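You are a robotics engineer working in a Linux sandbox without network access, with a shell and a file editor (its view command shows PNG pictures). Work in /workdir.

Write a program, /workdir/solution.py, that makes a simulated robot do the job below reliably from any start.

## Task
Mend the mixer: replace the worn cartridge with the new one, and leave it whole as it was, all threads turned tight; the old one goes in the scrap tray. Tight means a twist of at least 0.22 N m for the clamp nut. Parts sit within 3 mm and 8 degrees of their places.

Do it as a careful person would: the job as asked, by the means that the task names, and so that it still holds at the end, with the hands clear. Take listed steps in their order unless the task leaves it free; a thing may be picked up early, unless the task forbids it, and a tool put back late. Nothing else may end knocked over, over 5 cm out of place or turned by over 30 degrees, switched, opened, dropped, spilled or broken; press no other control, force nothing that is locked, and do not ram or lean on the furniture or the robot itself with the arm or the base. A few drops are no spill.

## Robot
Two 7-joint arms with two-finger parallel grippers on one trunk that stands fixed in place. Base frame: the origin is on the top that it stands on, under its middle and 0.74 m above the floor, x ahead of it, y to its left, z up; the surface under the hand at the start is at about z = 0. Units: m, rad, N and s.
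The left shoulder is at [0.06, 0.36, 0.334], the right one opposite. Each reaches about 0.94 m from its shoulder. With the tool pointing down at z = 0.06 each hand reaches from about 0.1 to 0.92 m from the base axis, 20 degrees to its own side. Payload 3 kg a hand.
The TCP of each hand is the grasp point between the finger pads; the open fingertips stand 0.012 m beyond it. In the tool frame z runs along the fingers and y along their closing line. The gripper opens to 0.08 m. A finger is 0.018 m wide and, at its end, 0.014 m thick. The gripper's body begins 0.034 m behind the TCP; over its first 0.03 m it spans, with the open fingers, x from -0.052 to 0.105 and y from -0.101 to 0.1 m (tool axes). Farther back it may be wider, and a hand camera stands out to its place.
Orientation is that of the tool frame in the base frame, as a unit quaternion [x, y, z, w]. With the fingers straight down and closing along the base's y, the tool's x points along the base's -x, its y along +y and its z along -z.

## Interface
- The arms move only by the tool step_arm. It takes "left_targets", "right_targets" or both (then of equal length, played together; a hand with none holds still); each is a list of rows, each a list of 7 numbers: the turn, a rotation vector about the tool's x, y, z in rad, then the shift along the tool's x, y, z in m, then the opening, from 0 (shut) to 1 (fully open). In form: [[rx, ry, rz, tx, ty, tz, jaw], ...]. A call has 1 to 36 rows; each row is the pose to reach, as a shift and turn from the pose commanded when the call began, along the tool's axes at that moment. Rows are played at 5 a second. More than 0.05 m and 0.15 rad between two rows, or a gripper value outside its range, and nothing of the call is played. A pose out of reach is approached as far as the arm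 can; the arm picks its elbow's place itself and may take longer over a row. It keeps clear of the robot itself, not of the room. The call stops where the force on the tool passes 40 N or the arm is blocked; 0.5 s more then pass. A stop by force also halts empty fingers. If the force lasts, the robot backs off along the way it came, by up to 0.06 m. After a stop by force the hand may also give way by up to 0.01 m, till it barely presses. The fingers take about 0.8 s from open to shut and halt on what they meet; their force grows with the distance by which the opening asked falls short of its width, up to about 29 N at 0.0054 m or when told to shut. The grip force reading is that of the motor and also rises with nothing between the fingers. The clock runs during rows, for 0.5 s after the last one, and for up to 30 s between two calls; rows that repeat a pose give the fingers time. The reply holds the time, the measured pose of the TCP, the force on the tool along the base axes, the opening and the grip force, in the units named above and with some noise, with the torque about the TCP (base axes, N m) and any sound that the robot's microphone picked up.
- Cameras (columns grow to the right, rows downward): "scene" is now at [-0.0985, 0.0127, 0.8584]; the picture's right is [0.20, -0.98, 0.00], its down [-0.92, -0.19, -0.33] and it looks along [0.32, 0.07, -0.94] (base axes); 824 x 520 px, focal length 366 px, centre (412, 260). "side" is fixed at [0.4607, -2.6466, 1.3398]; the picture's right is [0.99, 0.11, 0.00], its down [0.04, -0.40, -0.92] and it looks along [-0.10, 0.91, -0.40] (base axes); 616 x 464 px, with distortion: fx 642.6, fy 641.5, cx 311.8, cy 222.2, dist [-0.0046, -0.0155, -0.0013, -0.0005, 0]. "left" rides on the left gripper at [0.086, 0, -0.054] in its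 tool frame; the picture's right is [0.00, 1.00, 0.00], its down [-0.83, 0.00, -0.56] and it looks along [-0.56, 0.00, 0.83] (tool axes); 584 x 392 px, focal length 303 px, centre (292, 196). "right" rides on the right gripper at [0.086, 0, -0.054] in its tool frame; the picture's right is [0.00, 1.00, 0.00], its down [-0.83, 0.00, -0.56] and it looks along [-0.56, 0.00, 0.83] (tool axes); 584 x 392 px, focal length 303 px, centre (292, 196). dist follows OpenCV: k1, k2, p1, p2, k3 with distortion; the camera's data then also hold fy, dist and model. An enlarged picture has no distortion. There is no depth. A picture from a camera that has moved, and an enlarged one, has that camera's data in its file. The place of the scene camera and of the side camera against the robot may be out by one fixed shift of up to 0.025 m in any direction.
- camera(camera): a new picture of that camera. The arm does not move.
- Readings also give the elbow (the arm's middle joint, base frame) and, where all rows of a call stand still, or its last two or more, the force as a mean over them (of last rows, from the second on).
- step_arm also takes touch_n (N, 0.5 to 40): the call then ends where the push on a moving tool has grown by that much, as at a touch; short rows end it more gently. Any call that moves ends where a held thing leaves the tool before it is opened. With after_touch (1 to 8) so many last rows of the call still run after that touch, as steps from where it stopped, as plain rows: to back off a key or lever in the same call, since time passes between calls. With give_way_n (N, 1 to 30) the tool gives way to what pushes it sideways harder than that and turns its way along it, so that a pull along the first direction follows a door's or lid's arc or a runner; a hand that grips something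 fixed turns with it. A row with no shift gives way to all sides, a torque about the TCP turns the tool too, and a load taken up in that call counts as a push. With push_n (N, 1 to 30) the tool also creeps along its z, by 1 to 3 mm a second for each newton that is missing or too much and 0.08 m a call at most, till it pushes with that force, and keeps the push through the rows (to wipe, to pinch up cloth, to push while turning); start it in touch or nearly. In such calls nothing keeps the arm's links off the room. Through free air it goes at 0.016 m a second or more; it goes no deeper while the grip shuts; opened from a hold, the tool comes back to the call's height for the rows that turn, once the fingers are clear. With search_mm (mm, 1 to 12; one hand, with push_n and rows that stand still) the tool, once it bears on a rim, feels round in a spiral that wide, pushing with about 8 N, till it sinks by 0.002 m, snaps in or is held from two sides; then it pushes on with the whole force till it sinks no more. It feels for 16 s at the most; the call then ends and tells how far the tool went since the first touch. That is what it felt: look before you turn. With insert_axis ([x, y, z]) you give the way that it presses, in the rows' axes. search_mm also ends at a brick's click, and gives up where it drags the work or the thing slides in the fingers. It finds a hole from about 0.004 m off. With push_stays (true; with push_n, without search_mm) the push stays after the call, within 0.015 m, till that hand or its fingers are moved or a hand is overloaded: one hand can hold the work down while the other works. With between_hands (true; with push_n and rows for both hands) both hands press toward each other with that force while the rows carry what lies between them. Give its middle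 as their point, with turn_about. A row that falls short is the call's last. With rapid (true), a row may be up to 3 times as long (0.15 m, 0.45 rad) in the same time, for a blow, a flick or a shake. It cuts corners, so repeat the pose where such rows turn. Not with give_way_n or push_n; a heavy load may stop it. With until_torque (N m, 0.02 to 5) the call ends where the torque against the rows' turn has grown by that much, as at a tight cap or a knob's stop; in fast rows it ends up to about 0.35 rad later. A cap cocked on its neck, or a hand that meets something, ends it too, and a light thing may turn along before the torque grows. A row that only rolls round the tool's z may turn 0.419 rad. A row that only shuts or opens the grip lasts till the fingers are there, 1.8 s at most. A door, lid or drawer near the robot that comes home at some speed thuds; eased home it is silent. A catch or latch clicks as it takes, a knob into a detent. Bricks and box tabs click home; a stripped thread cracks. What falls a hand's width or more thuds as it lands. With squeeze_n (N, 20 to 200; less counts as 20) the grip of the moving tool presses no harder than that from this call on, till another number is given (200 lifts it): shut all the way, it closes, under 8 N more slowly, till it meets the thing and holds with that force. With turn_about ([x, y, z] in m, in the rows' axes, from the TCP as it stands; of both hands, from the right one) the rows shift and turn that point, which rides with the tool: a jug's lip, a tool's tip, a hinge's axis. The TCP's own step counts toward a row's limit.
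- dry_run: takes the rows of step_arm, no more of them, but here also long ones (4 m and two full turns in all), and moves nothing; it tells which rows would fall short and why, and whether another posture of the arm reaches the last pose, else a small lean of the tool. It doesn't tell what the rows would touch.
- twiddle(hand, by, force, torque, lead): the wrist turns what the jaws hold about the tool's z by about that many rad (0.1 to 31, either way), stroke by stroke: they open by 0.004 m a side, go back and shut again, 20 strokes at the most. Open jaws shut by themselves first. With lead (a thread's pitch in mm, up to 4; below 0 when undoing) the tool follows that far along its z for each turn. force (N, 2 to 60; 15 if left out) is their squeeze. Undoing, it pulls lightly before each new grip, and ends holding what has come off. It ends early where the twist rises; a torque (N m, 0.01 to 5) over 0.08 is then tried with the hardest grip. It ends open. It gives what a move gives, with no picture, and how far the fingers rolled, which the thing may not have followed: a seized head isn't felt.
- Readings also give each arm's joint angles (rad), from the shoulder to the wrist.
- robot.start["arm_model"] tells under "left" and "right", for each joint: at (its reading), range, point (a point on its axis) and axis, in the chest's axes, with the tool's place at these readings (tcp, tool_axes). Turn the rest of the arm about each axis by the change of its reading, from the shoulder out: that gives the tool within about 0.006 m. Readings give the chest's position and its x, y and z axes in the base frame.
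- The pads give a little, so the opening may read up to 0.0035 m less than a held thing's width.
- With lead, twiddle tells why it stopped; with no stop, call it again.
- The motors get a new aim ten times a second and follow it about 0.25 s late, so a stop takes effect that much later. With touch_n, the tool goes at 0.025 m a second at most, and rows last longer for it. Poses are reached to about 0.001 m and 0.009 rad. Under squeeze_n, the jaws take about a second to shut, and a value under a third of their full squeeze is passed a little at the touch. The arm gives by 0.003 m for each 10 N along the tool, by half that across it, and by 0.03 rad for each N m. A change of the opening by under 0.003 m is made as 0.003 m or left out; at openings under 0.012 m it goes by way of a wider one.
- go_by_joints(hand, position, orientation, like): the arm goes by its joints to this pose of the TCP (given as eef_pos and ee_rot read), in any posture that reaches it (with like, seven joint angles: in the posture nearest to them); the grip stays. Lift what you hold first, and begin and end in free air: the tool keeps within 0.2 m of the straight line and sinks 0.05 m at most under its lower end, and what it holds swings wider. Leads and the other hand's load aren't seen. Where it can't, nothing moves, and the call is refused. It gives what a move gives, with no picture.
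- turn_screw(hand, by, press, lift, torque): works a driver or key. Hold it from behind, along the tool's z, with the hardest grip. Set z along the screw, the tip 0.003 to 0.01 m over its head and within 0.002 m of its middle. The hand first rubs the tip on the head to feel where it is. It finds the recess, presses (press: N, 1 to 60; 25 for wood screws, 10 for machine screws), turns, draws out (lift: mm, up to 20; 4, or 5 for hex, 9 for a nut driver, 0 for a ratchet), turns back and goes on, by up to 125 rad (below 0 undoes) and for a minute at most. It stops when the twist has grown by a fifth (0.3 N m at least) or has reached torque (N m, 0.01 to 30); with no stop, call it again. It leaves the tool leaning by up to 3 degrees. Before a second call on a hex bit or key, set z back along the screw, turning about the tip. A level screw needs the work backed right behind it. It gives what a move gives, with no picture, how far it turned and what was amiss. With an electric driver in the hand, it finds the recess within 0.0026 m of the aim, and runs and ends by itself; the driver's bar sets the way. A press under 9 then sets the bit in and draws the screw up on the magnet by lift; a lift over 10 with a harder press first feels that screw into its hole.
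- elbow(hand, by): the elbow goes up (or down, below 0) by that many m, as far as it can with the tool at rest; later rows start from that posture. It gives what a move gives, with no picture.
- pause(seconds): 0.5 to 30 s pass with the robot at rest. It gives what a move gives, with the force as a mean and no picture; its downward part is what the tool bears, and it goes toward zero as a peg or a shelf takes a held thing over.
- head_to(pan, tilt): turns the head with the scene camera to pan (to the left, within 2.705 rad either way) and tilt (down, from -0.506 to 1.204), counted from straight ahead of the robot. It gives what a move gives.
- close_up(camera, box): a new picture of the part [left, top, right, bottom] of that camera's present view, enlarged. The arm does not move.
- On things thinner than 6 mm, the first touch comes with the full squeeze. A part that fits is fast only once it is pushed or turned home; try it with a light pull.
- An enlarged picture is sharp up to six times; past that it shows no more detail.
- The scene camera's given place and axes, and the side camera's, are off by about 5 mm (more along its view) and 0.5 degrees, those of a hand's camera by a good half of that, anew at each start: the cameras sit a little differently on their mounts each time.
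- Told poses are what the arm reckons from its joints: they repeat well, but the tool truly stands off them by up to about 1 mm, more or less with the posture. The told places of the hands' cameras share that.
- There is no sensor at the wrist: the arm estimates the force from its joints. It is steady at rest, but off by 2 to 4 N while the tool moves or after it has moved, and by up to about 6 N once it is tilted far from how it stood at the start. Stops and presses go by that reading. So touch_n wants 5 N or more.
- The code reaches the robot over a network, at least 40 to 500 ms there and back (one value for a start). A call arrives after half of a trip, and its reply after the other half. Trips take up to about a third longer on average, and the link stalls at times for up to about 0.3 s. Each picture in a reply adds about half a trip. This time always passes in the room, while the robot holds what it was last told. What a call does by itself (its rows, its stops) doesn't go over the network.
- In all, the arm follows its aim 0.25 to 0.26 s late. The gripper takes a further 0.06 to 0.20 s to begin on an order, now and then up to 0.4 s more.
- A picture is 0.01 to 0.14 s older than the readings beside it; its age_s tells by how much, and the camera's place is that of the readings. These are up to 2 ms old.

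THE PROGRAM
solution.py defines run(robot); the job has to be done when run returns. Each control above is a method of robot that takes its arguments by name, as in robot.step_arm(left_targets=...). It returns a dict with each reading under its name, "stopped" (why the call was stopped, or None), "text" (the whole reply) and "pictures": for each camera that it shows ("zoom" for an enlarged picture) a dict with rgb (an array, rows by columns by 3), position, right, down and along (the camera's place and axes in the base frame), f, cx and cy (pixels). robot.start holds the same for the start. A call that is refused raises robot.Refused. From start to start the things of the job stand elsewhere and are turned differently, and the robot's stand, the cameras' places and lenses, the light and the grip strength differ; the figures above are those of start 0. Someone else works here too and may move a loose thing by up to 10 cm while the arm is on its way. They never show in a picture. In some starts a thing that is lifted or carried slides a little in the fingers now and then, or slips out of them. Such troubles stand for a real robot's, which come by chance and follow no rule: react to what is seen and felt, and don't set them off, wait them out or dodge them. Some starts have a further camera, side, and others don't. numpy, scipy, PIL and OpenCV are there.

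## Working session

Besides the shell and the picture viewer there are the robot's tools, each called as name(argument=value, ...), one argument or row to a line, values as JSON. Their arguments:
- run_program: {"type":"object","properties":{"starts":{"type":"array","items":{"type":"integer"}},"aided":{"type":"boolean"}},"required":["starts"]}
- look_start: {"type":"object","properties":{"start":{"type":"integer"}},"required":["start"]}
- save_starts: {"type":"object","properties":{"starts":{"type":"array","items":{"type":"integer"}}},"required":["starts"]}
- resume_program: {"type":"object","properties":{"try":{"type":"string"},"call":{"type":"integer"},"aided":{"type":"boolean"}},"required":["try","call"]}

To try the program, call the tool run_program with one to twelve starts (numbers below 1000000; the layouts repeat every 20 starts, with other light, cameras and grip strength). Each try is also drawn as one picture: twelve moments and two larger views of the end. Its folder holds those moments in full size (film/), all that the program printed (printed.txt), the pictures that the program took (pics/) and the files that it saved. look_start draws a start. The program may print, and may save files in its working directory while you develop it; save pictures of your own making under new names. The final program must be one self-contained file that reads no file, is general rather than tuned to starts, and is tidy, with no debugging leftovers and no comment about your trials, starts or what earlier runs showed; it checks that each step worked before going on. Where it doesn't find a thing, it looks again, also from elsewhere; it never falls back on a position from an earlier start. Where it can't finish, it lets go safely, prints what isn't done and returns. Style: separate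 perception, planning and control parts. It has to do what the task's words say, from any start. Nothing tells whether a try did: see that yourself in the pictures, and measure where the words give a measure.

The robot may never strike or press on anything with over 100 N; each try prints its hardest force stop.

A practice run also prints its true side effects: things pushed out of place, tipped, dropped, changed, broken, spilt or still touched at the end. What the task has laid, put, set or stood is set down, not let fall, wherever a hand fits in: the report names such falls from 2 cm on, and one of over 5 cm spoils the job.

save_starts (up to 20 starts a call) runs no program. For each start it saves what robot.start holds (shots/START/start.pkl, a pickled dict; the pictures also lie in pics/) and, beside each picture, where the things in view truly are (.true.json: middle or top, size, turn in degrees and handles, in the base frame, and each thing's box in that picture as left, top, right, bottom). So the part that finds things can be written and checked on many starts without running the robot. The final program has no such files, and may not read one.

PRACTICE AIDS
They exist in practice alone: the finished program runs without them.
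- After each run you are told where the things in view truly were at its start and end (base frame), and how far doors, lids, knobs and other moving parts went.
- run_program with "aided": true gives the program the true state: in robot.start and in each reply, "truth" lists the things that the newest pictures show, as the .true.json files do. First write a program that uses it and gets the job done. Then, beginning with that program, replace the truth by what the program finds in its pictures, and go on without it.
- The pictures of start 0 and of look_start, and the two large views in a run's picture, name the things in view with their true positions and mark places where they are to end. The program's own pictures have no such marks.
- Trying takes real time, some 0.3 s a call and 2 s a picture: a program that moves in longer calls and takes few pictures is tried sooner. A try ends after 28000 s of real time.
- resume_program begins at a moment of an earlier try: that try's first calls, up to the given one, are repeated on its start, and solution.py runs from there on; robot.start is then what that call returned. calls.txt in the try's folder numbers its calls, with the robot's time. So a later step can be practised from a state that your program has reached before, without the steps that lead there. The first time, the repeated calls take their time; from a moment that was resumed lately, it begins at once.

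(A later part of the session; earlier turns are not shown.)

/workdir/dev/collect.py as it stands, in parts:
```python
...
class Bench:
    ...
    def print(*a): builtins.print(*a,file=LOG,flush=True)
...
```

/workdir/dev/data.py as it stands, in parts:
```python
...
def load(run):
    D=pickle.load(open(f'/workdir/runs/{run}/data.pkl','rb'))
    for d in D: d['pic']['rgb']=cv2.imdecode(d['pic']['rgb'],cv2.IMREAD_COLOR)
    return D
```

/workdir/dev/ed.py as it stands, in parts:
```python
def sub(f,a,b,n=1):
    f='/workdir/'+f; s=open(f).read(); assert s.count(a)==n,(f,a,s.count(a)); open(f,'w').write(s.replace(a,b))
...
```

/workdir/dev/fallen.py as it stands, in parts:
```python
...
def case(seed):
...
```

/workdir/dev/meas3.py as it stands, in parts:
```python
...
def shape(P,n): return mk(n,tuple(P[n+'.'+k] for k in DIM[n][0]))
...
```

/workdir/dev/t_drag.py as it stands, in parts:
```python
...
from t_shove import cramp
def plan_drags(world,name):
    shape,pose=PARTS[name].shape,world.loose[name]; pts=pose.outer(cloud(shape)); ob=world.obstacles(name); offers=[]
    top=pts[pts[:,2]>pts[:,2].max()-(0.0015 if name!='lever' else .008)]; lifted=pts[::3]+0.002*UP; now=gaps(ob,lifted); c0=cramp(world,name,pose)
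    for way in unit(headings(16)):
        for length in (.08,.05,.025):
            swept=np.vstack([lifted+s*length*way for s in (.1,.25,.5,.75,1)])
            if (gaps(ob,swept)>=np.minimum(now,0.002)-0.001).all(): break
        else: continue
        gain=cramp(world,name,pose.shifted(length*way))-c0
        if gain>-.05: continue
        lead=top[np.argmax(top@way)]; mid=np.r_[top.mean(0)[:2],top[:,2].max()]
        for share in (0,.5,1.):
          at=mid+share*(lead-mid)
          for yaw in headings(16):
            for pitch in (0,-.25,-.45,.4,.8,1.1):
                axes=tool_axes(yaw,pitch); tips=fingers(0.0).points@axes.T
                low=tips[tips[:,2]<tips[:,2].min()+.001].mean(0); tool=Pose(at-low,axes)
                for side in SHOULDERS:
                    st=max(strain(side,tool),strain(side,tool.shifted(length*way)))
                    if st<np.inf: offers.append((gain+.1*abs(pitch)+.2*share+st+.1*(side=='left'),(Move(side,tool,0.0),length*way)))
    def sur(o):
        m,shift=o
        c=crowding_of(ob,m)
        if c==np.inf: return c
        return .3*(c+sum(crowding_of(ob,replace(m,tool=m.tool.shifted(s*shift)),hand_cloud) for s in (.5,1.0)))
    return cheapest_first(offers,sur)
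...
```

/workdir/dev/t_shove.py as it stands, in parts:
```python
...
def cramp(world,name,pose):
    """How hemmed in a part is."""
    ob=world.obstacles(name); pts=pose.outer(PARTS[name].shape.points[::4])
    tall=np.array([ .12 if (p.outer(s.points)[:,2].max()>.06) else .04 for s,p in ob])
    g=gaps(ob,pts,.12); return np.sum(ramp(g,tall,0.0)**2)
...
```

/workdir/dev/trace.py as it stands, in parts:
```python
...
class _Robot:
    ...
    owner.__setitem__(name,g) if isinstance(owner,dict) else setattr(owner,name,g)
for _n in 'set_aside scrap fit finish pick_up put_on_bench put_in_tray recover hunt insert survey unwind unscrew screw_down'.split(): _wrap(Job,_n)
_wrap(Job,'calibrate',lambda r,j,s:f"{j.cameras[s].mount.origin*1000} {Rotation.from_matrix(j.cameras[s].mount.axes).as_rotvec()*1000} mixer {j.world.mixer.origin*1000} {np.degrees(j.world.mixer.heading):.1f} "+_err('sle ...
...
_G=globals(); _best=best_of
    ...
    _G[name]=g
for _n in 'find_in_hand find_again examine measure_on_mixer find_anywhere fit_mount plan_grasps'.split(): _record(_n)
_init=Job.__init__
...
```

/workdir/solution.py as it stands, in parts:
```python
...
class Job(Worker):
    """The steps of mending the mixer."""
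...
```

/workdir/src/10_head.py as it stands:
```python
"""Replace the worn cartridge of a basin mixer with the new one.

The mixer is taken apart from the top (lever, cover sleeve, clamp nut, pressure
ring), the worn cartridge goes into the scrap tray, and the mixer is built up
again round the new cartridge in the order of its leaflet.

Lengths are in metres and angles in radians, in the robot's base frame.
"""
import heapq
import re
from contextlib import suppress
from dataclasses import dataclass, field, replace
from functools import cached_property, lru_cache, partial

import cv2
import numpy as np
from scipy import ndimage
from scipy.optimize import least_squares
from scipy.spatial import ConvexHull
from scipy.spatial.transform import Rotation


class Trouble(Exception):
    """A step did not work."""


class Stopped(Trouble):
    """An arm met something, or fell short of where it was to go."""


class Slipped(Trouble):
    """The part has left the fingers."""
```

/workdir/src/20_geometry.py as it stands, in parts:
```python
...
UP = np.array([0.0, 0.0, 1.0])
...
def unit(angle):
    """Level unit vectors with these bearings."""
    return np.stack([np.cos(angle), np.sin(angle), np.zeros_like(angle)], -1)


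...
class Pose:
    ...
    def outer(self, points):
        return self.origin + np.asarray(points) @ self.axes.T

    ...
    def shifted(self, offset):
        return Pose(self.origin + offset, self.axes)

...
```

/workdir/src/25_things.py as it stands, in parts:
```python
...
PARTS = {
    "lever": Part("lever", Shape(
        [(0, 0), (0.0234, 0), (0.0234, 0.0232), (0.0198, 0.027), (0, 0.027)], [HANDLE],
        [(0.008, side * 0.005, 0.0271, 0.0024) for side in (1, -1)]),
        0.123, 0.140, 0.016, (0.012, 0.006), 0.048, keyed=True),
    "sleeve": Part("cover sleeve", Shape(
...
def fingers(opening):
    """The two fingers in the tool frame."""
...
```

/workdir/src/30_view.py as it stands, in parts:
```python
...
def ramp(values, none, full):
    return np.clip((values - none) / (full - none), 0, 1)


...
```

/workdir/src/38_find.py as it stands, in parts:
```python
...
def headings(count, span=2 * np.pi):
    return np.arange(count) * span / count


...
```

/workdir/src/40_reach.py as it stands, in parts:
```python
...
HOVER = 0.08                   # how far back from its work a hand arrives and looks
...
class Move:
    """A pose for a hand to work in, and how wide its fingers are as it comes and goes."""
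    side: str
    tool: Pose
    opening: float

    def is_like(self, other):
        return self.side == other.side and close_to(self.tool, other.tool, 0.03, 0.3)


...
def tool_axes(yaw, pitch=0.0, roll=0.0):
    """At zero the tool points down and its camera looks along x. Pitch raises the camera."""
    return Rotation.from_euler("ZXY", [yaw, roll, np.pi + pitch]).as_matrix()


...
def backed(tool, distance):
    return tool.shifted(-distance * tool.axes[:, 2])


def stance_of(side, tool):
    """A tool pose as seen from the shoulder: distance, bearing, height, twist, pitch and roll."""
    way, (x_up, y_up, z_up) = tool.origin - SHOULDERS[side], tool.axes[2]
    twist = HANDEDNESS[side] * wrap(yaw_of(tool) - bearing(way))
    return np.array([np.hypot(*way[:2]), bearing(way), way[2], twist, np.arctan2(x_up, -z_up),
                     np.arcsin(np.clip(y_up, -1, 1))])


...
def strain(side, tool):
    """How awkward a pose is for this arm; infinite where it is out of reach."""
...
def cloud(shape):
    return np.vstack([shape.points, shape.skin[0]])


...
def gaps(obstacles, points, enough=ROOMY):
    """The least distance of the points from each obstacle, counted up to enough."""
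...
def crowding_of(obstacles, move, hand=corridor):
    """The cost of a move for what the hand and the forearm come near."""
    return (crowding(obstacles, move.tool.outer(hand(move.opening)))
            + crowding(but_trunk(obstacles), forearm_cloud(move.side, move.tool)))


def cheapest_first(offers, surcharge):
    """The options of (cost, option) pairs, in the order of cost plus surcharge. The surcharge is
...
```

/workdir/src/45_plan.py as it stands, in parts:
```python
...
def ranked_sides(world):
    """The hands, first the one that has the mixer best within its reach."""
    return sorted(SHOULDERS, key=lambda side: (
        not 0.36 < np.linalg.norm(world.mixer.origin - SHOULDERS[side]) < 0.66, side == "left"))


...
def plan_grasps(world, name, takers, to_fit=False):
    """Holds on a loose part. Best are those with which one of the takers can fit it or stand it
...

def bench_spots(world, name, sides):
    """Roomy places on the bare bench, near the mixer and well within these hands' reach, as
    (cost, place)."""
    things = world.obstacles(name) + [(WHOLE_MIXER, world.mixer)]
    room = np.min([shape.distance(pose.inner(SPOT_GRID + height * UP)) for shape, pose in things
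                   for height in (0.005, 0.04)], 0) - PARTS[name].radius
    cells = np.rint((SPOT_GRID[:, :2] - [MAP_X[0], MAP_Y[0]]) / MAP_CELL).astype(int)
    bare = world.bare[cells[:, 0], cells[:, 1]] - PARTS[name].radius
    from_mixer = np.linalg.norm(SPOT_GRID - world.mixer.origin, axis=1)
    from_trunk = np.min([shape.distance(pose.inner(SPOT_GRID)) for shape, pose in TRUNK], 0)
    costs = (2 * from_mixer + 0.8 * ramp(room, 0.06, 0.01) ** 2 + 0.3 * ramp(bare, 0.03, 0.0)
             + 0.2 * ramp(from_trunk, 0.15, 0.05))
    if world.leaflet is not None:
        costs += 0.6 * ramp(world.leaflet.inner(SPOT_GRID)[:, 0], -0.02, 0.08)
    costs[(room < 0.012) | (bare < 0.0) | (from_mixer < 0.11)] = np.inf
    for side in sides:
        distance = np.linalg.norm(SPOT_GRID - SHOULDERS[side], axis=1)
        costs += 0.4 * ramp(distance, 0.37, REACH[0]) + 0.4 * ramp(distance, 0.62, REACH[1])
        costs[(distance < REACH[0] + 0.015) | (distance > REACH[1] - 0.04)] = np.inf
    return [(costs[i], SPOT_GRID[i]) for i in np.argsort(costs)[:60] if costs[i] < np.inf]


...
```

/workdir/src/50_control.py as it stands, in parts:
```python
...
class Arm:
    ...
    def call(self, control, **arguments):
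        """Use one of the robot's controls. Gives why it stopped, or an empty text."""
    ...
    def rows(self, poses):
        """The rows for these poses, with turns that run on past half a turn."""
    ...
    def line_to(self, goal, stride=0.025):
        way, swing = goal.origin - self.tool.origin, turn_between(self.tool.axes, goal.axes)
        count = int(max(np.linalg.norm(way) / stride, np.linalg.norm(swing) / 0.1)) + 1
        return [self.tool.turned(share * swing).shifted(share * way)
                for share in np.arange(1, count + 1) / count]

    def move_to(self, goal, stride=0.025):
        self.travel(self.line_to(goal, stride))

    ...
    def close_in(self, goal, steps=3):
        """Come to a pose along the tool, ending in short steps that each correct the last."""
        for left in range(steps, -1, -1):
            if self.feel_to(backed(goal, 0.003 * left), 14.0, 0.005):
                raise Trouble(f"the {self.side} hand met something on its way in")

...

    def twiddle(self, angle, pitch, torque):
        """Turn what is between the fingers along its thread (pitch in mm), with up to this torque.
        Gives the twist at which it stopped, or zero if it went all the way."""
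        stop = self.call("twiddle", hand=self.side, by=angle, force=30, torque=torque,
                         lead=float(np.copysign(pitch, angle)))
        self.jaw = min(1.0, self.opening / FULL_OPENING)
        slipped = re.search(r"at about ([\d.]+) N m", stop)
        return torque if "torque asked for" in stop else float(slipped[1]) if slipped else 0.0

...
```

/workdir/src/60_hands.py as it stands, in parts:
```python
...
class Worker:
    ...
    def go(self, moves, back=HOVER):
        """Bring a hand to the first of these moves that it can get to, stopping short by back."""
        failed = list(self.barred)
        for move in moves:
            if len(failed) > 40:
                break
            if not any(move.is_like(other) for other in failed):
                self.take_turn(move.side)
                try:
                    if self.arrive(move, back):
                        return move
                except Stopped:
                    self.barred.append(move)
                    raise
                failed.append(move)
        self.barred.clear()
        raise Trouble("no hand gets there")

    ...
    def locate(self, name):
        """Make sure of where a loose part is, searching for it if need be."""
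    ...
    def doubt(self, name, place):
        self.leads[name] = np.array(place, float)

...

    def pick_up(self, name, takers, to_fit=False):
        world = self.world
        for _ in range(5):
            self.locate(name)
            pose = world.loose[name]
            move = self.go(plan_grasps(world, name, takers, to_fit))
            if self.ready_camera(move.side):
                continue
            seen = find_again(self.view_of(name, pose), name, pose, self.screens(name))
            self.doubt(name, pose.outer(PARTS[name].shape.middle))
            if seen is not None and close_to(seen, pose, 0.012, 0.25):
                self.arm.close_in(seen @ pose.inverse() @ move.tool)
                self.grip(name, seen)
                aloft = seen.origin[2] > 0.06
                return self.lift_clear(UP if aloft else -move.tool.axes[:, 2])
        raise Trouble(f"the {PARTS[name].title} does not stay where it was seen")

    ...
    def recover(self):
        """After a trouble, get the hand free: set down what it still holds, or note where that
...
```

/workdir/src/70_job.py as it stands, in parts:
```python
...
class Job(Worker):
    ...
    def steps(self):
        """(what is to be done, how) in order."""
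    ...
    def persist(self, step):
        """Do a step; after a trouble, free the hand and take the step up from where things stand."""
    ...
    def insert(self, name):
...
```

```bash
cd /workdir && python - <<'E'
import sys; sys.path.insert(0,'dev')
from ed import *
sub('src/10_head.py','''class Slipped(Trouble):''','''class Unreachable(Trouble):
    """No arm has a way to any of the poses that would do."""


class Slipped(Trouble):''')
sub('src/40_reach.py','''    opening: float

''','''    opening: float
    shift: np.ndarray = None   # the way that it is then to go, if any

''')
sub('src/45_plan.py','''def bench_spots(world''','''def cramp(obstacles, points):
    """How hemmed in these points are. Tall things keep a hand off from farther."""
    sway = [0.12 if pose.outer(shape.points)[:, 2].max() > 0.06 else 0.04 for shape, pose in obstacles]
    return np.sum(ramp(gaps(obstacles, points, 0.12), np.array(sway), 0.0) ** 2)


def ways_out(obstacles, points):
    """Level shifts along which these points slide freely to more room, as (cost, shift)."""
    least, before = np.minimum(gaps(obstacles, points), 0.002) - 0.001, cramp(obstacles, points)
    for way in unit(headings(16)):
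        for shift in np.outer([0.08, 0.05, 0.025], way):
            swept = np.vstack([points + share * shift for share in (0.1, 0.25, 0.5, 0.75, 1.0)])
            cost = cramp(obstacles, points + shift) - before
            if cost < -0.05 and (gaps(obstacles, swept) >= least).all():
                yield cost, shift
                break


def plan_drags(world, name):
    """Moves that set the shut fingers on top of a part, to draw it out into the open."""
    part, pose, obstacles, offers = PARTS[name], world.loose[name], world.obstacles(name), []
    points = cloud(part.shape)
    round_ = pose.outer(points[np.hypot(*points.T[:2]) < part.radius + 1e-4])
    top = round_[round_[:, 2] > round_[:, 2].max() - 0.0015]
    stances = [(0.1 * abs(pitch), tool_axes(yaw, pitch)) for yaw in headings(16)
               for pitch in (0.0, -0.25, -0.45, 0.4, 0.8, 1.1)]
    for way_cost, shift in ways_out(obstacles, pose.outer(points[::3]) + 0.002 * UP):
        for share in (0.0, 0.5, 1.0):
            touch = (1 - share) * top.mean(0) + share * top[np.argmax(top @ shift)]
            for cost, axes in stances:
                tips = fingers(0.0).points @ axes.T
                tool = Pose(touch - tips[tips[:, 2] < tips[:, 2].min() + 0.001].mean(0), axes)
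                offers += [(way_cost + cost + 0.2 * share + 0.1 * rank
                            + max(strain(side, tool), strain(side, tool.shifted(shift))),
                            Move(side, tool, 0.0, shift))
                           for rank, side in enumerate(ranked_sides(world))]

    def surcharge(move):
        cost = crowding_of(obstacles, move)
        for share in (0.5, 1.0) if cost < np.inf else ():
            cost += crowding_of(obstacles, replace(move, tool=move.tool.shifted(share * move.shift)))
        return 0.3 * cost

    return cheapest_first(offers, surcharge)


def bench_spots(world''')
sub('src/50_control.py','''    def twiddle(self, angle''','''    def drag(self, force, shift):
        """Come down on what is under the fingertips with this force, and draw it along."""
        down = {"push_n": force, "insert_axis": [*map(float, -UP @ self.tool.axes)]}
        self.call("step_arm", **self.rows([self.tool] * 6), **down)
        self.call("step_arm", **self.rows(self.line_to(self.tool.shifted(shift), 0.004)), **down)

    def twiddle(self, angle''')
sub('src/60_hands.py','raise Trouble("no hand gets there")','raise Unreachable("no hand gets there")')
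sub('src/60_hands.py','''    def pick_up(self, name, takers, to_fit=False):
        world = self.world
        for _ in range(5):
            self.locate(name)
            pose = world.loose[name]
            move = self.go(plan_grasps(world, name, takers, to_fit))
''','''    def draw_out(self, name):
        """Slide a part that no hand can take to where there is more room round it."""
        middle = self.world.loose[name].outer(PARTS[name].shape.middle)
        self.doubt(name, middle)
        move = self.go(plan_drags(self.world, name))
        self.arm.close_in(backed(move.tool, 0.004), steps=1)
        self.doubt(name, middle + 0.8 * move.shift)
        self.arm.drag(7.0, move.shift)
        self.arm.move_to(backed(self.arm.tool, HOVER), 0.015)

    def pick_up(self, name, takers, to_fit=False):
        world = self.world
        for _ in range(7):
            self.locate(name)
            pose = world.loose[name]
            try:
                move = self.go(plan_grasps(world, name, takers, to_fit))
            except Unreachable:
                self.draw_out(name)
                continue
''')
sub('src/60_hands.py','raise Trouble(f"the {PARTS[name].title} does not stay where it was seen")','raise Trouble(f"there is no getting hold of the {PARTS[name].title}")')
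sub('dev/trace.py','unwind unscrew screw_down','unwind unscrew screw_down draw_out')
sub('dev/trace.py','fit_mount plan_grasps','fit_mount plan_grasps plan_drags')
E
cat > dev/p_drag.py <<'E'
def run(robot):
    robot=_Robot(robot); job=Job(robot); W=job.world
    def drag(name,way=None,pitch=0.,share=0.):
        job.locate(name); pose=W.loose[name]; part=PARTS[name]; pts=cloud(part.shape)
        r=pose.outer(pts[np.hypot(*pts.T[:2])<part.radius+1e-4]); top=r[r[:,2]>r[:,2].max()-.0015]; ob=W.obstacles(name)
        ways=[s for s in .05*unit(headings(16)) if gaps(ob,np.vstack([pose.outer(pts)+k*s+.002*UP for k in (.5,1)])).min()>.012]
        if way=='across': ways.sort(key=lambda s:abs(s@pose.axes[:,2]))
        elif way=='along': ways.sort(key=lambda s:-abs(s@pose.axes[:,2]))
        else: ways.sort(key=lambda s:cramp(ob,pose.outer(pts[::5])+s))
        def moves():
            for s in ways:
                touch=(1-share)*top.mean(0)+share*top[np.argmax(top@s)]
                for yaw in headings(16):
                    axes=tool_axes(yaw,pitch); tips=fingers(0.0).points@axes.T
                    m=Move('right',Pose(touch-tips[tips[:,2]<tips[:,2].min()+.001].mean(0),axes),0.,s)
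                    if strain('right',m.tool)<.1 and crowding_of(ob,m)+crowding_of(ob,replace(m,tool=m.tool.shifted(s)))<.5: yield m
        old=_G['plan_drags']; _G['plan_drags']=lambda w,n:moves(); m0=pose.outer(part.shape.middle)
        try:
            job.draw_out(name); want=(job.leads[name]-m0)/.8; job.locate(name); p=W.loose[name]
            print(name,way,pitch,share,'tilt',round(np.degrees(pose.tilt)),'>',round(np.degrees(p.tilt)),'want',want*1000,'got',(p.outer(part.shape.middle)-m0)*1000)
        except Trouble as e: print(name,'trouble',e); job.recover()
        finally: _G['plan_drags']=old
    try:
        for _,step in list(job.steps())[:5]: job.persist(step)
        for n in ('ring','nut','sleeve','lever'):
            drag(n); drag(n,pitch=-.25,share=1.)
        drag('ring',pitch=.8,share=.5); drag('new')
        drag('new','across'); drag('new','along'); drag('new','across',.8); drag('new','along',-.25,1.)
    except Exception: print(_tb.format_exc()[-900:])
E
./build.sh dev/trace.py dev/p_drag.py; cd dev; python - <<'E'
from fallen import *
for seed in (0,16,37,57,128,59):
    s,W,n,ai=case(seed); t=time.time(); m=next(plan_drags(W,n),None); print(seed,m and (m.side,m.shift,np.degrees(stance_of(m.side,m.tool)[3:]).round()),round(time.time()-t,1))
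E
```

```text
2393 solution.py
0 None 4.0
16 ('left', array([0.  , 0.08, 0.  ]), array([83., 63.,  0.])) 0.8
37 ('right', array([-0.031, -0.074,  0.   ]), array([86., 46.,  0.])) 0.3
57 ('right', array([-0.08,  0.  ,  0.  ]), array([-29.,  -0.,   0.])) 0.6
128 None 1.9
59 ('right', array([-0.074, -0.031,  0.   ]), array([-34.,  -0.,   0.])) 1.6
```

run_program(
  starts=[7,3],
  aided=true,
)

```text
start 7: the program ran to its end; ended at 402 s after 186 calls; force stops 1, the hardest at 46 N; side effects: none; picture: runs/026_start7/film.png
truly, at the start (base frame, m): new cartridge middle [0.217, 0.182, 0.036], turned -145.0 degrees; cover sleeve middle [0.182, 0.0, 0.104], turned -90.0 degrees; mixer lever middle [0.152, 0.0, 0.139], turned -90.0 degrees; scrap tray top [0.159, -0.24, 0.004], turned -98.0 degrees; mixer leaflet middle [0.505, 0.009, 0.133], turned -84.0 degrees
truly, at the end (base frame, m): new cartridge middle [0.217, 0.182, 0.036], turned -145.0 degrees; pressure ring middle [0.338, -0.101, 0.005], turned -115.0 degrees; clamp nut middle [0.098, 0.14, 0.011], turned 0.0 degrees; cover sleeve middle [0.32, 0.08, 0.016], turned -85.0 degrees; mixer lever middle [0.29, -0.023, 0.016], turned -85.0 degrees; scrap tray middle [0.159, -0.24, 0.014], turned -98.0 degrees; mixer leaflet middle [0.505, 0.009, 0.133], turned -84.0 degrees
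trying again: the right hand was stopped: stopped in row 2 (right hand): the force on the tool passed its limit at 46 N (the readings are from after the stop); the commanded pose is now the measured one
ring None 0.0 0.0 tilt 0 > 0 want [-50.   0.   0.] got [-49.3  -0.1   0.2]
ring None -0.25 1.0 tilt 0 > 1 want [46.2 19.1  0. ] got [46.6 19.2 -0.1]
nut trouble the right hand was stopped: stopped in row 1 (right hand): the arm was blocked (arm near the robot's body); the commanded pose is now the measured one
 line 2385, in drag
    except Trouble as e: print(name,'trouble',e); job.recover()
                                                  ~~~~~~~~~~~^^
  File "solution.py", line 2315, in g
    try: r=f(*a,**k)
           ~^^^^^^^^
  File "solution.py", line 1993, in recover
    arm.move_to(backed(arm.tool, HOVER), 0.015)
    ~~~~~~~~~~~^^^^^^^^^^^^^^^^^^^^^^^^^^^^^^^^
  File "solution.py", line 1565, in move_to
    self.travel(self.line_to(goal, stride))
    ~~~~~~~~~~~^^^^^^^^^^^^^^^^^^^^^^^^^^^^
  File "solution.py", line 1556, in travel
    self.follow(poses + poses[-1:] * 2)
    ~~~~~~~~~~~^^^^^^^^^^^^^^^^^^^^^^^^
  File "solution.py", line 1549, in follow
    raise Stopped(f"the {self.side} hand was stopped: {stop}")
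<run_path>.Stopped: the right hand was stopped: stopped in row 5 (right hand): the arm was blocked (arm near the robot's body); the commanded pose is now the measured one

start 3: the program ran to its end; ended at 720 s after 350 calls; force stops 1, the hardest at 40 N; side effects: none; picture: runs/026_start3/film.png
truly, at the start (base frame, m): new cartridge middle [0.276, 0.172, 0.036], turned -100.0 degrees; cover sleeve middle [0.232, 0.05, 0.104], turned -90.0 degrees; mixer lever middle [0.202, 0.05, 0.139], turned -90.0 degrees; scrap tray top [0.336, -0.133, 0.004], turned -75.0 degrees; mixer leaflet middle [0.574, 0.127, 0.133], turned -84.0 degrees
truly, at the end (base frame, m): new cartridge middle [0.303, 0.219, 0.017], turned 112.0 degrees; pressure ring middle [0.092, 0.156, 0.005], turned -104.0 degrees; clamp nut middle [0.246, 0.267, 0.011], turned 52.0 degrees; cover sleeve middle [0.391, 0.121, 0.016], turned -81.0 degrees; mixer lever middle [0.387, 0.03, 0.016], turned -86.0 degrees; worn cartridge middle [0.231, 0.05, 0.104], turned -91.0 degrees; scrap tray top [0.336, -0.133, 0.004], turned -75.0 degrees; mixer leaflet middle [0.574, 0.127, 0.133], turned -84.0 degrees; scrap tray middle [0.336, -0.133, 0.014], turned -75.0 degrees
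trying again: a part slipped out of the right hand
ring None 0.0 0.0 tilt 0 > 0 want [-35.4  35.4   0. ] got [-31.7  31.1   0.2]
ring None -0.25 1.0 tilt 0 > 0 want [50.  0.  0.] got [23.6  4.2  0. ]
nut None 0.0 0.0 tilt 0 > 0 want [46.2 19.1  0. ] got [45.3 19.4  0. ]
nut None -0.25 1.0 tilt 0 > 0 want [19.1 46.2  0. ] got [19.7 46.6 -0.1]
sleeve None 0.0 0.0 tilt 0 > 0 want [ 46.2 -19.1   0. ] got [ 45.2 -18.2   0.1]
sleeve None -0.25 1.0 tilt 0 > 0 want [-46.2  19.1   0. ] got [-14.9  18.7  -0. ]
lever None 0.0 0.0 tilt 0 > 0 want [ 35.4 -35.4   0. ] got [ 35.4 -34.2   0.3]
lever None -0.25 1.0 tilt 0 > 1 want [19.1 46.2  0. ] got [20.  45.7 -0.2]
ring trouble no hand gets there
new None 0.0 0.0 tilt 0 > 90 want [46.2 19.1  0. ] got [ 42.9  17.7 -19.6]
new across 0.0 0.0 tilt 90 > 90 want [ 0. 50.  0.] got [12.6 12.1  0. ]
new along 0.0 0.0 tilt 90 > 90 want [-46.2 -19.1   0. ] got [-44.2 -21.6  -0.2]
new across 0.8 0.0 tilt 90 > 89 want [19.1 46.2  0. ] got [14.7 36.3  0. ]
new along -0.25 1.0 tilt 89 > 90 want [-46.2 -19.1   0. ] got [0.  0.1 0.1]
```

```bash
cd /workdir && W=260 ./lg "026_start*" "twiddle|limit|blocked|unscrew|!!|left the tool|touch_n.: 14" | head -70
```

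```text
## 026_start3
 54 98.3 . step_arm stopped in row 7 (right hand): the held thing left the tool; the commanded pose is now the measured one [231.1 50. 172.3] [-1.0, -1.0, 0.1] 
 54 98.3 !! set_aside a part slipped out of the right hand
 91 159.9 > unscrew
 95 176.2 . twiddle fingers rolled: -2.409 [231.9 49.6 110.9] [0.1, 0.5, -0.2] [0.82, 0.147, 0.333, 2.585, -0.103, 0.421, -1.136]
 100 194.3 . twiddle fingers rolled: -2.409 [232.4 49.2 111.1] [-0.2, -0.6, 0.0] [0.754, 0.15, 0.394, 2.585, -0.136, 0.422, -1.107]
 105 212.7 . twiddle fingers rolled: -2.409 [231.7 49.6 110.7] [0.9, 0.1, -0.3] [0.7, 0.155, 0.447, 2.583, -0.176, 0.422, -1.075]
 107 215.8 . step_arm {'touch_n': 14.0} TOUCH [231.7 49.6 110.7] [0.8, -0.5, 0.4] 
 112 234.1 . twiddle fingers rolled: -2.409 [232. 49.1 111.9] [0.7, 0.5, 0.5] [0.651, 0.154, 0.492, 2.587, -0.183, 0.421, -1.07]
 117 252.5 . twiddle fingers rolled: -2.409 [232.4 48.9 110.3] [0.1, 1.2, 0.0] [0.606, 0.164, 0.532, 2.585, -0.206, 0.422, -1.065]
 122 270.8 . twiddle fingers rolled: -2.409 [231.9 49.5 111.2] [-0.1, -0.8, -0.3] [0.565, 0.166, 0.571, 2.581, -0.201, 0.429, -1.065]
 124 273.9 . step_arm {'touch_n': 14.0} TOUCH [231.9 49.5 111.2] [-0.3, -0.9, -0.3] 
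 129 292.2 . twiddle fingers rolled: -2.409 [231.9 49.2 110.9] [-1.2, 0.3, 0.6] [0.546, 0.169, 0.59, 2.581, -0.227, 0.429, -1.04]
 134 311.3 . twiddle fingers rolled: -2.409 [231.4 50.3 111.4] [0.2, 0.0, -0.2] [0.529, 0.171, 0.607, 2.581, -0.246, 0.429, -1.019]
 139 330.1 . twiddle fingers rolled: -2.409 [231.3 50.2 111.1] [0.4, -1.4, 1.4] [0.499, 0.178, 0.635, 2.576, -0.25, 0.44, -1.026]
 186 405.8 . step_arm {'push_n': 7.0} stopped in row 13 (right hand): the arm was blocked (hand on something outside); the commanded pose is now the [ 69.9 151.1 22.1] [1.1, -1.2, 1.8] 
 196 422.0 . step_arm {'push_n': 7.0} stopped in row 9 (right hand): the force on the tool passed its limit at 40 N (the readings are from after the [108.7 152.5 22.8] [-0.9, 1.0, 1.4] 
 261 533.7 !! go no hand gets there
## 026_start7
 30 57.6 . step_arm {'touch_n': 35.0} stopped in row 2 (right hand): the force on the tool passed its limit at 46 N (the readings are from after the heard: snap [181.8 0.3 138.9] [-1.8, -2.7, 3.8] 
 30 57.6 !! set_aside the right hand was stopped: stopped in row 2 (right hand): the force on the tool passed its limit at 46 N (the readings are from after the stop); the commanded pose is now the measured one
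 68 114.4 > unscrew
 72 129.5 . twiddle fingers rolled: -2.409 [182.4 0.1 111.5] [-1.6, -0.8, -0.3] [0.38, -0.003, 0.866, 2.789, 0.016, 0.354, -1.211]
 77 147.2 . twiddle fingers rolled: -2.409 [182.5 -0.1 110.6] [-1.4, -2.3, -1.2] [0.429, 0.002, 0.813, 2.791, 0.0, 0.349, -1.206]
 82 164.7 . twiddle fingers rolled: -2.409 [182.1 0.4 111.5] [-0.2, -1.3, 0.0] [0.485, -0.002, 0.759, 2.789, -0.003, 0.354, -1.194]
 84 167.4 . step_arm {'touch_n': 14.0} TOUCH [182.2 0.4 111.5] [0.8, 0.0, 0.1] 
 89 185.4 . twiddle fingers rolled: -2.409 [182.8 -0.5 111.1] [1.2, -1.1, -0.1] [0.515, -0.002, 0.726, 2.791, 0.009, 0.351, -1.215]
 94 203.6 . twiddle fingers rolled: -2.409 [182. 0.4 112. ] [0.0, -2.2, -0.8] [0.548, -0.005, 0.698, 2.791, 0.003, 0.353, -1.206]
 99 221.6 . twiddle fingers rolled: -2.409 [182.7 -0.3 110.6] [0.7, 1.3, -0.1] [0.559, 0.0, 0.682, 2.793, -0.017, 0.346, -1.197]
 101 224.5 . step_arm {'touch_n': 14.0} TOUCH [182.7 -0.3 110.6] [-0.1, 1.0, 0.5] 
 106 242.3 . twiddle fingers rolled: -2.409 [182.2 0.4 110.2] [0.2, -0.9, -0.8] [0.579, 0.002, 0.663, 2.791, -0.017, 0.347, -1.185]
 111 261.6 . twiddle fingers rolled: -2.409 [182.3 0.2 111. ] [0.7, -1.4, -0.3] [0.586, 0.0, 0.658, 2.786, 0.009, 0.361, -1.208]
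 116 277.6 . twiddle it has come off its thread and is still held fingers rolled: -2.409 [181.9 0.3 116.2] [1.0, -1.1, -4.6] [0.599, -0.021, 0.654, 2.787, 0.009, 0.377, -1.204]
 183 399.0 . step_arm {'push_n': 7.0} stopped in row 12 (right hand): the arm was blocked (forearm on the robot's body); the commanded pose is now t [ 98. 140.8 35.1] [0.0, -1.6, -0.1] 
 184 399.7 . step_arm stopped in row 1 (right hand): the arm was blocked (arm near the robot's body); the commanded pose is now the [ 98. 140.7 35.2] [0.3, -2.2, -0.9] 
 184 399.7 !! draw_out the right hand was stopped: stopped in row 1 (right hand): the arm was blocked (arm near the robot's body); the commanded pose is now the measured one
 186 402.0 . step_arm stopped in row 5 (right hand): the arm was blocked (arm near the robot's body); the commanded pose is now the [ 99.1 139.8 81.4] [-0.5, -0.6, -1.6] 
 186 402.0 !! recover the right hand was stopped: stopped in row 5 (right hand): the arm was blocked (arm near the robot's body); the commanded pose is now the measured one
```

```bash
cd /workdir && W=220 ./lg 026_start7 | tail -22
```

```text
 162 352.3 = go right [ 300.3 -119.4 100. ] twist,pitch,roll [23. -0. -0.]
 163 352.3 = examine ring 1 m0.63 at[ 291. -119.5 0. ] tilt 0 ERR[0. 0.5 0. ] (true tilt 0)
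 163 352.3 = inspect at[ 291. -119.5 0. ] tilt 0 ERR[0. 0.5 0. ] (true tilt 0)
 163 352.3 > draw_out ring
 165 356.7 > unwind
 167 362.2 . go_by_joints [304.3 -95.6 330. ] [-0.2, -0.7, -0.6] [0.806, -0.586, 0.017, 2.642, 0.009, 1.086, -0.009]
 169 367.1 = go right [ 312.5 -114.3 23.6] twist,pitch,roll [ 67. -14. 0.]
 172 375.5 . step_arm {'push_n': 7.0} [ 311.5 -114.1 24.3] [-3.6, -1.9, 10.4] 
 173 378.6 . step_arm {'push_n': 7.0} [357.4 -94.9 24.4] [-1.8, -1.4, 5.2] 
 174 380.8 > inspect ring [ 328. -104.2 5. ]
 176 384.5 = go right [ 328. -104.2 100. ] twist,pitch,roll [21. -0. -0.]
 177 384.5 = examine ring 1 m0.70 at[ 337.5 -100.3 -0. ] tilt 1 ERR[-0.5 0.7 -0. ] (true tilt 0)
 177 384.5 = inspect at[ 337.5 -100.3 -0. ] tilt 1 ERR[-0.5 0.7 -0. ] (true tilt 0)
 177 384.5 > draw_out nut
 179 389.2 = go right [139.5 139.2 33.7] twist,pitch,roll [13. -0. 0.]
 182 395.4 . step_arm {'push_n': 7.0} [139.2 140.5 35. ] [0.1, -1.6, 6.6] 
 183 399.0 . step_arm {'push_n': 7.0} stopped in row 12 (right hand): the arm was blocked (forearm on the robot's body); the commanded pose is now t [ 98. 140.8 35.1] [0.0, -1.6, -0.1] 
 184 399.7 . step_arm stopped in row 1 (right hand): the arm was blocked (arm near the robot's body); the commanded pose is now the [ 98. 140.7 35.2] [0.3, -2.2, -0.9] 
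 184 399.7 !! draw_out the right hand was stopped: stopped in row 1 (right hand): the arm was blocked (arm near the robot's body); the commanded pose is now the measured one
 184 399.7 > recover
 186 402.0 . step_arm stopped in row 5 (right hand): the arm was blocked (arm near the robot's body); the commanded pose is now the [ 99.1 139.8 81.4] [-0.5, -0.6, -1.6] 
 186 402.0 !! recover the right hand was stopped: stopped in row 5 (right hand): the arm was blocked (arm near the robot's body); the commanded pose is now the measured one
```

```bash
cd /workdir && W=200 ./lg 026_start7 | head -32; cat dev/kin.py | head -40; cat dev/kin2.py | head -40
```

```text
## 026_start7
 8 18.8 = go right [165.3 -5.5 210. ] twist,pitch,roll [28. -0. 0.]
 11 23.0 = go right [182.5 -0.2 210. ] twist,pitch,roll [-64. -0. 0.]
 15 29.6 = go right [182.5 -0.2 210. ] twist,pitch,roll [94. -0. 0.]
 16 29.6 = calibrate [1.7 0.2 0.5] [ 1.3 -1.2 -1.2] mixer [181.8 0.6 0. ] 179.9 at[181.8 0.6 88. ] tilt 0 ERR[-0.2 0.6 0. ] (true tilt 0)
 16 29.6 > survey
 20 38.3 = find_tray m0.52(0.52,0.98,1.00) [ 160. -240. 0.] true [0.159, -0.24, 0.004]
 21 38.3 = find_anywhere new m0.59 [217. 182. -0.] t0 | m0.14 [185. -4. 116.] t1 TRUE [0.217, 0.182, 0.036] 0
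 21 38.3 > set_aside lever
 24 48.9 = go right [181.8 0.6 139. ] twist,pitch,roll [61. -0. 0.]
 29 56.6 . step_arm heard: pop [181.7 0. 138.5] [0.2, -0.2, -0.7] 
 30 57.6 . step_arm {'touch_n': 35.0} stopped in row 2 (right hand): the force on the tool passed its limit at 46 N (the readings are from after the heard: snap [181.8 0.3 138.9] [-1.8, -2.7, 3.8] 
 30 57.6 !! set_aside the right hand was stopped: stopped in row 2 (right hand): the force on the tool passed its limit at 46 N (the readings are from after the stop); the commanded pose is now the me
 30 57.6 > recover
 32 61.8 . step_arm {'touch_n': 35.0} heard: pop [181.2 0. 153.8] [0.0, 0.2, -1.4] 
 34 63.2 = find_in_hand m0.43(0.43,1.00,0.95)
 34 63.2 = check_hold lever [-0.1 0. 16.4] lean 0.2 o 0.0473 at[181.6 -0.2 152.3] tilt 0 ERR[-0.2 -0.2 -0.7] dh 0.0 (true tilt 0)
 34 63.2 > put_on_bench
 36 67.0 = go right [319.8 -20. 16.4] twist,pitch,roll [38. -0. 0.]
 37 67.0 = is_bare True
 38 67.0 = find_in_hand m0.43(0.43,1.00,0.95)
 38 67.0 = check_hold lever [-0.2 0. 16.3] lean 0.2 o 0.0473 at[319.2 -19.8 79.8] tilt 0 ERR[-0.5 0.6 -0.2] dh -0.1 (true tilt 0)
 40 73.7 . step_arm {'touch_n': 7.0} TOUCH [319.6 -19.8 15.3] [0.2, 0.2, 1.1] 
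 43 77.1 = find_again lever m0.62(0.62,1.00,1.00) at[319.8 -19.6 -0.2] tilt 0 ERR[ 0.1 0.8 -0.2] dh -0.4 (true tilt 0)
 43 77.1 > set_aside lever
 43 77.1 > set_aside sleeve
 45 80.1 = go right [181.8 0.6 106. ] twist,pitch,roll [31. -0. 0.]
 51 89.7 . step_arm {'touch_n': 35.0} heard: pop [181.8 0.1 120.2] [1.7, -1.1, -0.4] 
 53 91.6 = find_in_hand m0.48(0.48,1.00,0.84)
 53 91.6 = check_hold sleeve [ 0.5 0. 18.7] lean 0.4 o 0.0546 at[182. -0.2 153.1] tilt 0 ERR[-0. -0.2 -0.9] (true tilt 0)
 53 91.6 > put_on_bench
 55 95.3 = go right [320.3 80.3 18.8] twist,pitch,roll [14. -0. 0.]
import pickle,numpy as np
from scipy.spatial.transform import Rotation as R
M=pickle.load(open('/workdir/shots/0/start.pkl','rb'))['arm_model']
def fk(side,q):
    m=M[side]; P=np.array(m['point']+[m['tcp']]); A=np.array(m['axis']); T=np.array(m['tool_axes']).T
    for i in range(7):
        r=R.from_rotvec(A[i]*(q[i]-m['at'][i])).as_matrix(); P[i+1:]=(P[i+1:]-P[i])@r.T+P[i]; A[i+1:]=A[i+1:]@r.T; T=r@T
    J=np.vstack([np.cross(A,P[7]-P[:7]).T,.3*A.T]); return P+[0,0,.334],J,T
if __name__=='__main__':
  np.set_printoptions(suppress=True,precision=3,linewidth=170)
  for tag,q in [('stop7',(0.148,.04,1.072,2.786,-.115,.339,0)),('stop7',(.024,.035,1.199,2.787,-.098,.34,0)),('ok7',(.49,.007,.75,2.793,-.01,.34,0)),('stop8',(-.264,.253,1.19,2.635,-.548,.464,0)),('stop19',(-.024,.171,.976,2.644,-.384,.422,0)),('ok wound',(-.43,.45,1.33,2.59,-.84,.61,0)),('ok tight',(.77,.11,.23,2.65,-.09,.38,0)),('ok l1',(-0.005,0.705,1.241,2.4,-1.054,0.792,0)),('start',M['right']['at'])]:
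    P,J,T=fk('right',q); U,S,V=np.linalg.svd(J); print(tag,P[7],'elbow',P[3],S[-2:],U[:,-1])
from kin import *
from scipy.optimize import least_squares
np.set_printoptions(suppress=True,precision=2,linewidth=170)
def ik(p,q3,q0):
    def f(x):
        q=np.r_[x[:2],q3,x[2:]]; P,J,T=fk('right',q)
        az=np.arctan2(p[1]+.36,p[0]-.06); want=R.from_euler('ZXY',[az,0,np.pi]).as_matrix()
        return np.r_[P[7]-p,.3*R.from_matrix(T@want.T).as_rotvec()]
    s=least_squares(f,np.delete(q0,2)); return np.r_[s.x[:2],q3,s.x[2:]],s.cost
for p in ([.182,0,.11],[.232,0,.11],[.282,0,.11],[.182,.05,.11],[.182,.1,.11]):
    print(p); q=np.array([1.2,0,0,2.7,0,.4,0]); p=np.array(p)
    for q3 in (0,.3,.6,.9,1.1,1.3,1.4,1.45,1.5):
        q,c=ik(p,q3,q); P,J,T=fk('right',q); J=J.copy(); J[3:]/=.3
        A=np.linalg.pinv(J.T); print('  ',q,'cost %.0e'%c,'gain N/Nm %.1f'%np.linalg.svd(A[:3])[1][0])
```

```bash
cd /workdir && W=170 ./lg "02[456]_start*" "heard: (pop|snap)|its limit" | cut -c1-170 | head -70; python - <<'E'
import json,glob
for s in range(20):
    T={t['name']:t for t in json.load(open(glob.glob(f'/workdir/shots/{s}/pics/*scene.true.json')[0]))['things']}
    print(s,T['cover sleeve']['centre'][:2],end='; ')
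E
```

```text
## 024_start1
 30 64.4 . step_arm {'touch_n': 35.0} heard: pop [182.9 100.5 152.9] [-0.3, 1.5, -1.4] 
 49 92.8 . step_arm {'touch_n': 35.0} heard: pop [181.9 99.8 119.6] [-0.2, 1.5, 0.4] 
## 024_start13
 31 73.6 . step_arm {'touch_n': 35.0} heard: pop [281.9 150.2 153.2] [-0.6, 0.3, -1.4] 
 50 106.2 . step_arm {'touch_n': 35.0} heard: pop [281.5 149.2 119.9] [-0.4, -0.1, -2.2] 
 344 778.2 . step_arm {'push_n': 9.0, 'search_mm': 4} stopped in row 5 (right hand): it sank and bears again, or is held from two sides; the commanded pose is now t heard
 368 817.2 . step_arm {'push_n': 22} heard: snap [283.1 150.3 138.1] [-1.0, -8.6, 20.6] 
## 024_start7
 30 59.8 . step_arm {'touch_n': 35.0} heard: pop [182.1 -0.1 153.2] [0.4, 0.2, -2.5] 
 49 87.5 . step_arm {'touch_n': 35.0} heard: pop [181.7 0.2 120. ] [0.5, -0.3, -0.1] 
 71 119.6 . step_arm stopped in row 6 (right hand): the force on the tool passed its limit at 64 N (the readings are from after the [182.5 0.7 110.3] [5.5, 10.3, -17.3] 
 71 119.6 !! unscrew the right hand was stopped: stopped in row 6 (right hand): the force on the tool passed its limit at 64 N (the readings are from after the stop); the
 72 120.2 . pause stopped (right hand): the force on the tool passed its limit at 56 N (the readings are from after the stop); t [182.5 0.7 110.3] [-3.1, -7.1, 15.5] 
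 395 766.5 . step_arm {'push_n': 22} heard: snap [181.5 -0.1 106.3] [-3.3, -14.8, 23.7] 
 417 796.9 . step_arm {'push_n': 15} heard: snap [182.3 0.4 139.3] [-4.3, -8.6, 12.2] 
## 025_start0
 34 68.4 . step_arm {'touch_n': 35.0} heard: pop [282.5 -0.4 153.2] [0.2, 2.3, -3.2] 
 55 108.9 . step_arm {'touch_n': 35.0} heard: pop [281.9 -0.1 120. ] [1.0, 2.0, 0.6] 
## 025_start3
 34 71.2 . step_arm {'touch_n': 35.0} heard: pop [232.1 50.2 153.1] [0.4, -2.1, -1.4] 
 53 99.7 . step_arm {'touch_n': 35.0} heard: pop [231.2 49.6 120.5] [0.0, -0.2, 0.0] 
 328 645.5 . step_arm {'push_n': 22} heard: snap [231.4 49.2 106.7] [-4.8, -14.9, 23.8] 
 377 729.1 . step_arm {'push_n': 30} heard: snap [231.8 49.6 138.6] [-3.9, -11.6, 29.7] 
## 025_start4
 30 64.6 . step_arm {'touch_n': 35.0} heard: pop [281.5 100.6 153.2] [-0.5, -0.1, -1.5] 
 58 124.6 . step_arm {'touch_n': 35.0} heard: pop [280.3 100.9 120.4] [-1.2, 0.1, -0.6] 
## 025_start5
 33 74.8 . step_arm heard: pop [281.9 99.1 139.4] [1.1, 0.0, -0.1] 
 53 110.1 . step_arm {'touch_n': 35.0} heard: pop [282.1 99.3 119.7] [1.6, 0.0, -2.8] 
 667 1446.1 . step_arm {'push_n': 15} heard: snap [282.1 99.3 106.2] [-2.6, -4.5, 16.9] 
 690 1483.6 . step_arm {'push_n': 22} heard: snap [281.8 99.4 138.7] [-4.3, -5.0, 18.6] 
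## 025_start6
 30 65.4 . step_arm {'touch_n': 35.0} heard: pop [282.2 101. 153.9] [-0.4, -1.2, -0.7] 
 84 168.4 . step_arm heard: pop [280.7 100.8 106.6] [-1.3, -3.0, 0.8] 
## 025_start7
 30 60.6 . step_arm {'touch_n': 35.0} heard: pop [181.8 0.5 153.4] [1.0, -1.0, -2.0] 
 54 107.9 . step_arm {'touch_n': 35.0} heard: pop [181.8 0.3 120.3] [1.0, -0.7, -0.7] 
 81 147.6 . step_arm stopped in row 1 (right hand): the force on the tool passed its limit at 41 N (the readings are from after the [181.9 0.4 110.2] [0.0, 1.6, -2.9] 
 81 147.6 !! unscrew the right hand was stopped: stopped in row 1 (right hand): the force on the tool passed its limit at 41 N (the readings are from after the stop); the
 94 167.6 . step_arm stopped in row 15 (right hand): the force on the tool passed its limit at 71 N (the readings are from after th [182. -0.1 111.1] [1.1, 1.9, 1.8] 
 94 167.6 !! unscrew the right hand was stopped: stopped in row 15 (right hand): the force on the tool passed its limit at 71 N (the readings are from after the stop); th
## 026_start3
 34 68.1 . step_arm {'touch_n': 35.0} heard: pop [231.3 50.1 152.8] [-0.4, 0.1, -1.7] 
 53 96.4 . step_arm {'touch_n': 35.0} heard: pop [231.1 49.9 120. ] [-0.1, -1.0, -0.5] 
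 196 422.0 . step_arm {'push_n': 7.0} stopped in row 9 (right hand): the force on the tool passed its limit at 40 N (the readings are from after the [108.7 152.5 22.8] [-
## 026_start7
 29 56.6 . step_arm heard: pop [181.7 0. 138.5] [0.2, -0.2, -0.7] 
 30 57.6 . step_arm {'touch_n': 35.0} stopped in row 2 (right hand): the force on the tool passed its limit at 46 N (the readings are from after the heard: snap [181.8 0.
 30 57.6 !! set_aside the right hand was stopped: stopped in row 2 (right hand): the force on the tool passed its limit at 46 N (the readings are from after the stop); th
 32 61.8 . step_arm {'touch_n': 35.0} heard: pop [181.2 0. 153.8] [0.0, 0.2, -1.4] 
 51 89.7 . step_arm {'touch_n': 35.0} heard: pop [181.8 0.1 120.2] [1.7, -1.1, -0.4] 
0 [0.282, 0.0]; 1 [0.182, 0.1]; 2 [0.282, 0.1]; 3 [0.232, 0.05]; 4 [0.282, 0.1]; 5 [0.282, 0.1]; 6 [0.282, 0.1]; 7 [0.182, 0.0]; 8 [0.282, 0.0]; 9 [0.282, 0.0]; 10 [0.282, 0.15]; 11 [0.282, 0.1]; 12 [0.282, 0.1]; 13 [0.282, 0.15]; 14 [0.282, 0.15]; 15 [0.232, 0.15]; 16 [0.282, 0.0]; 17 [0.282, 0.15]; 18 [0.282, 0.1]; 19 [0.282, 0.0]; 
```

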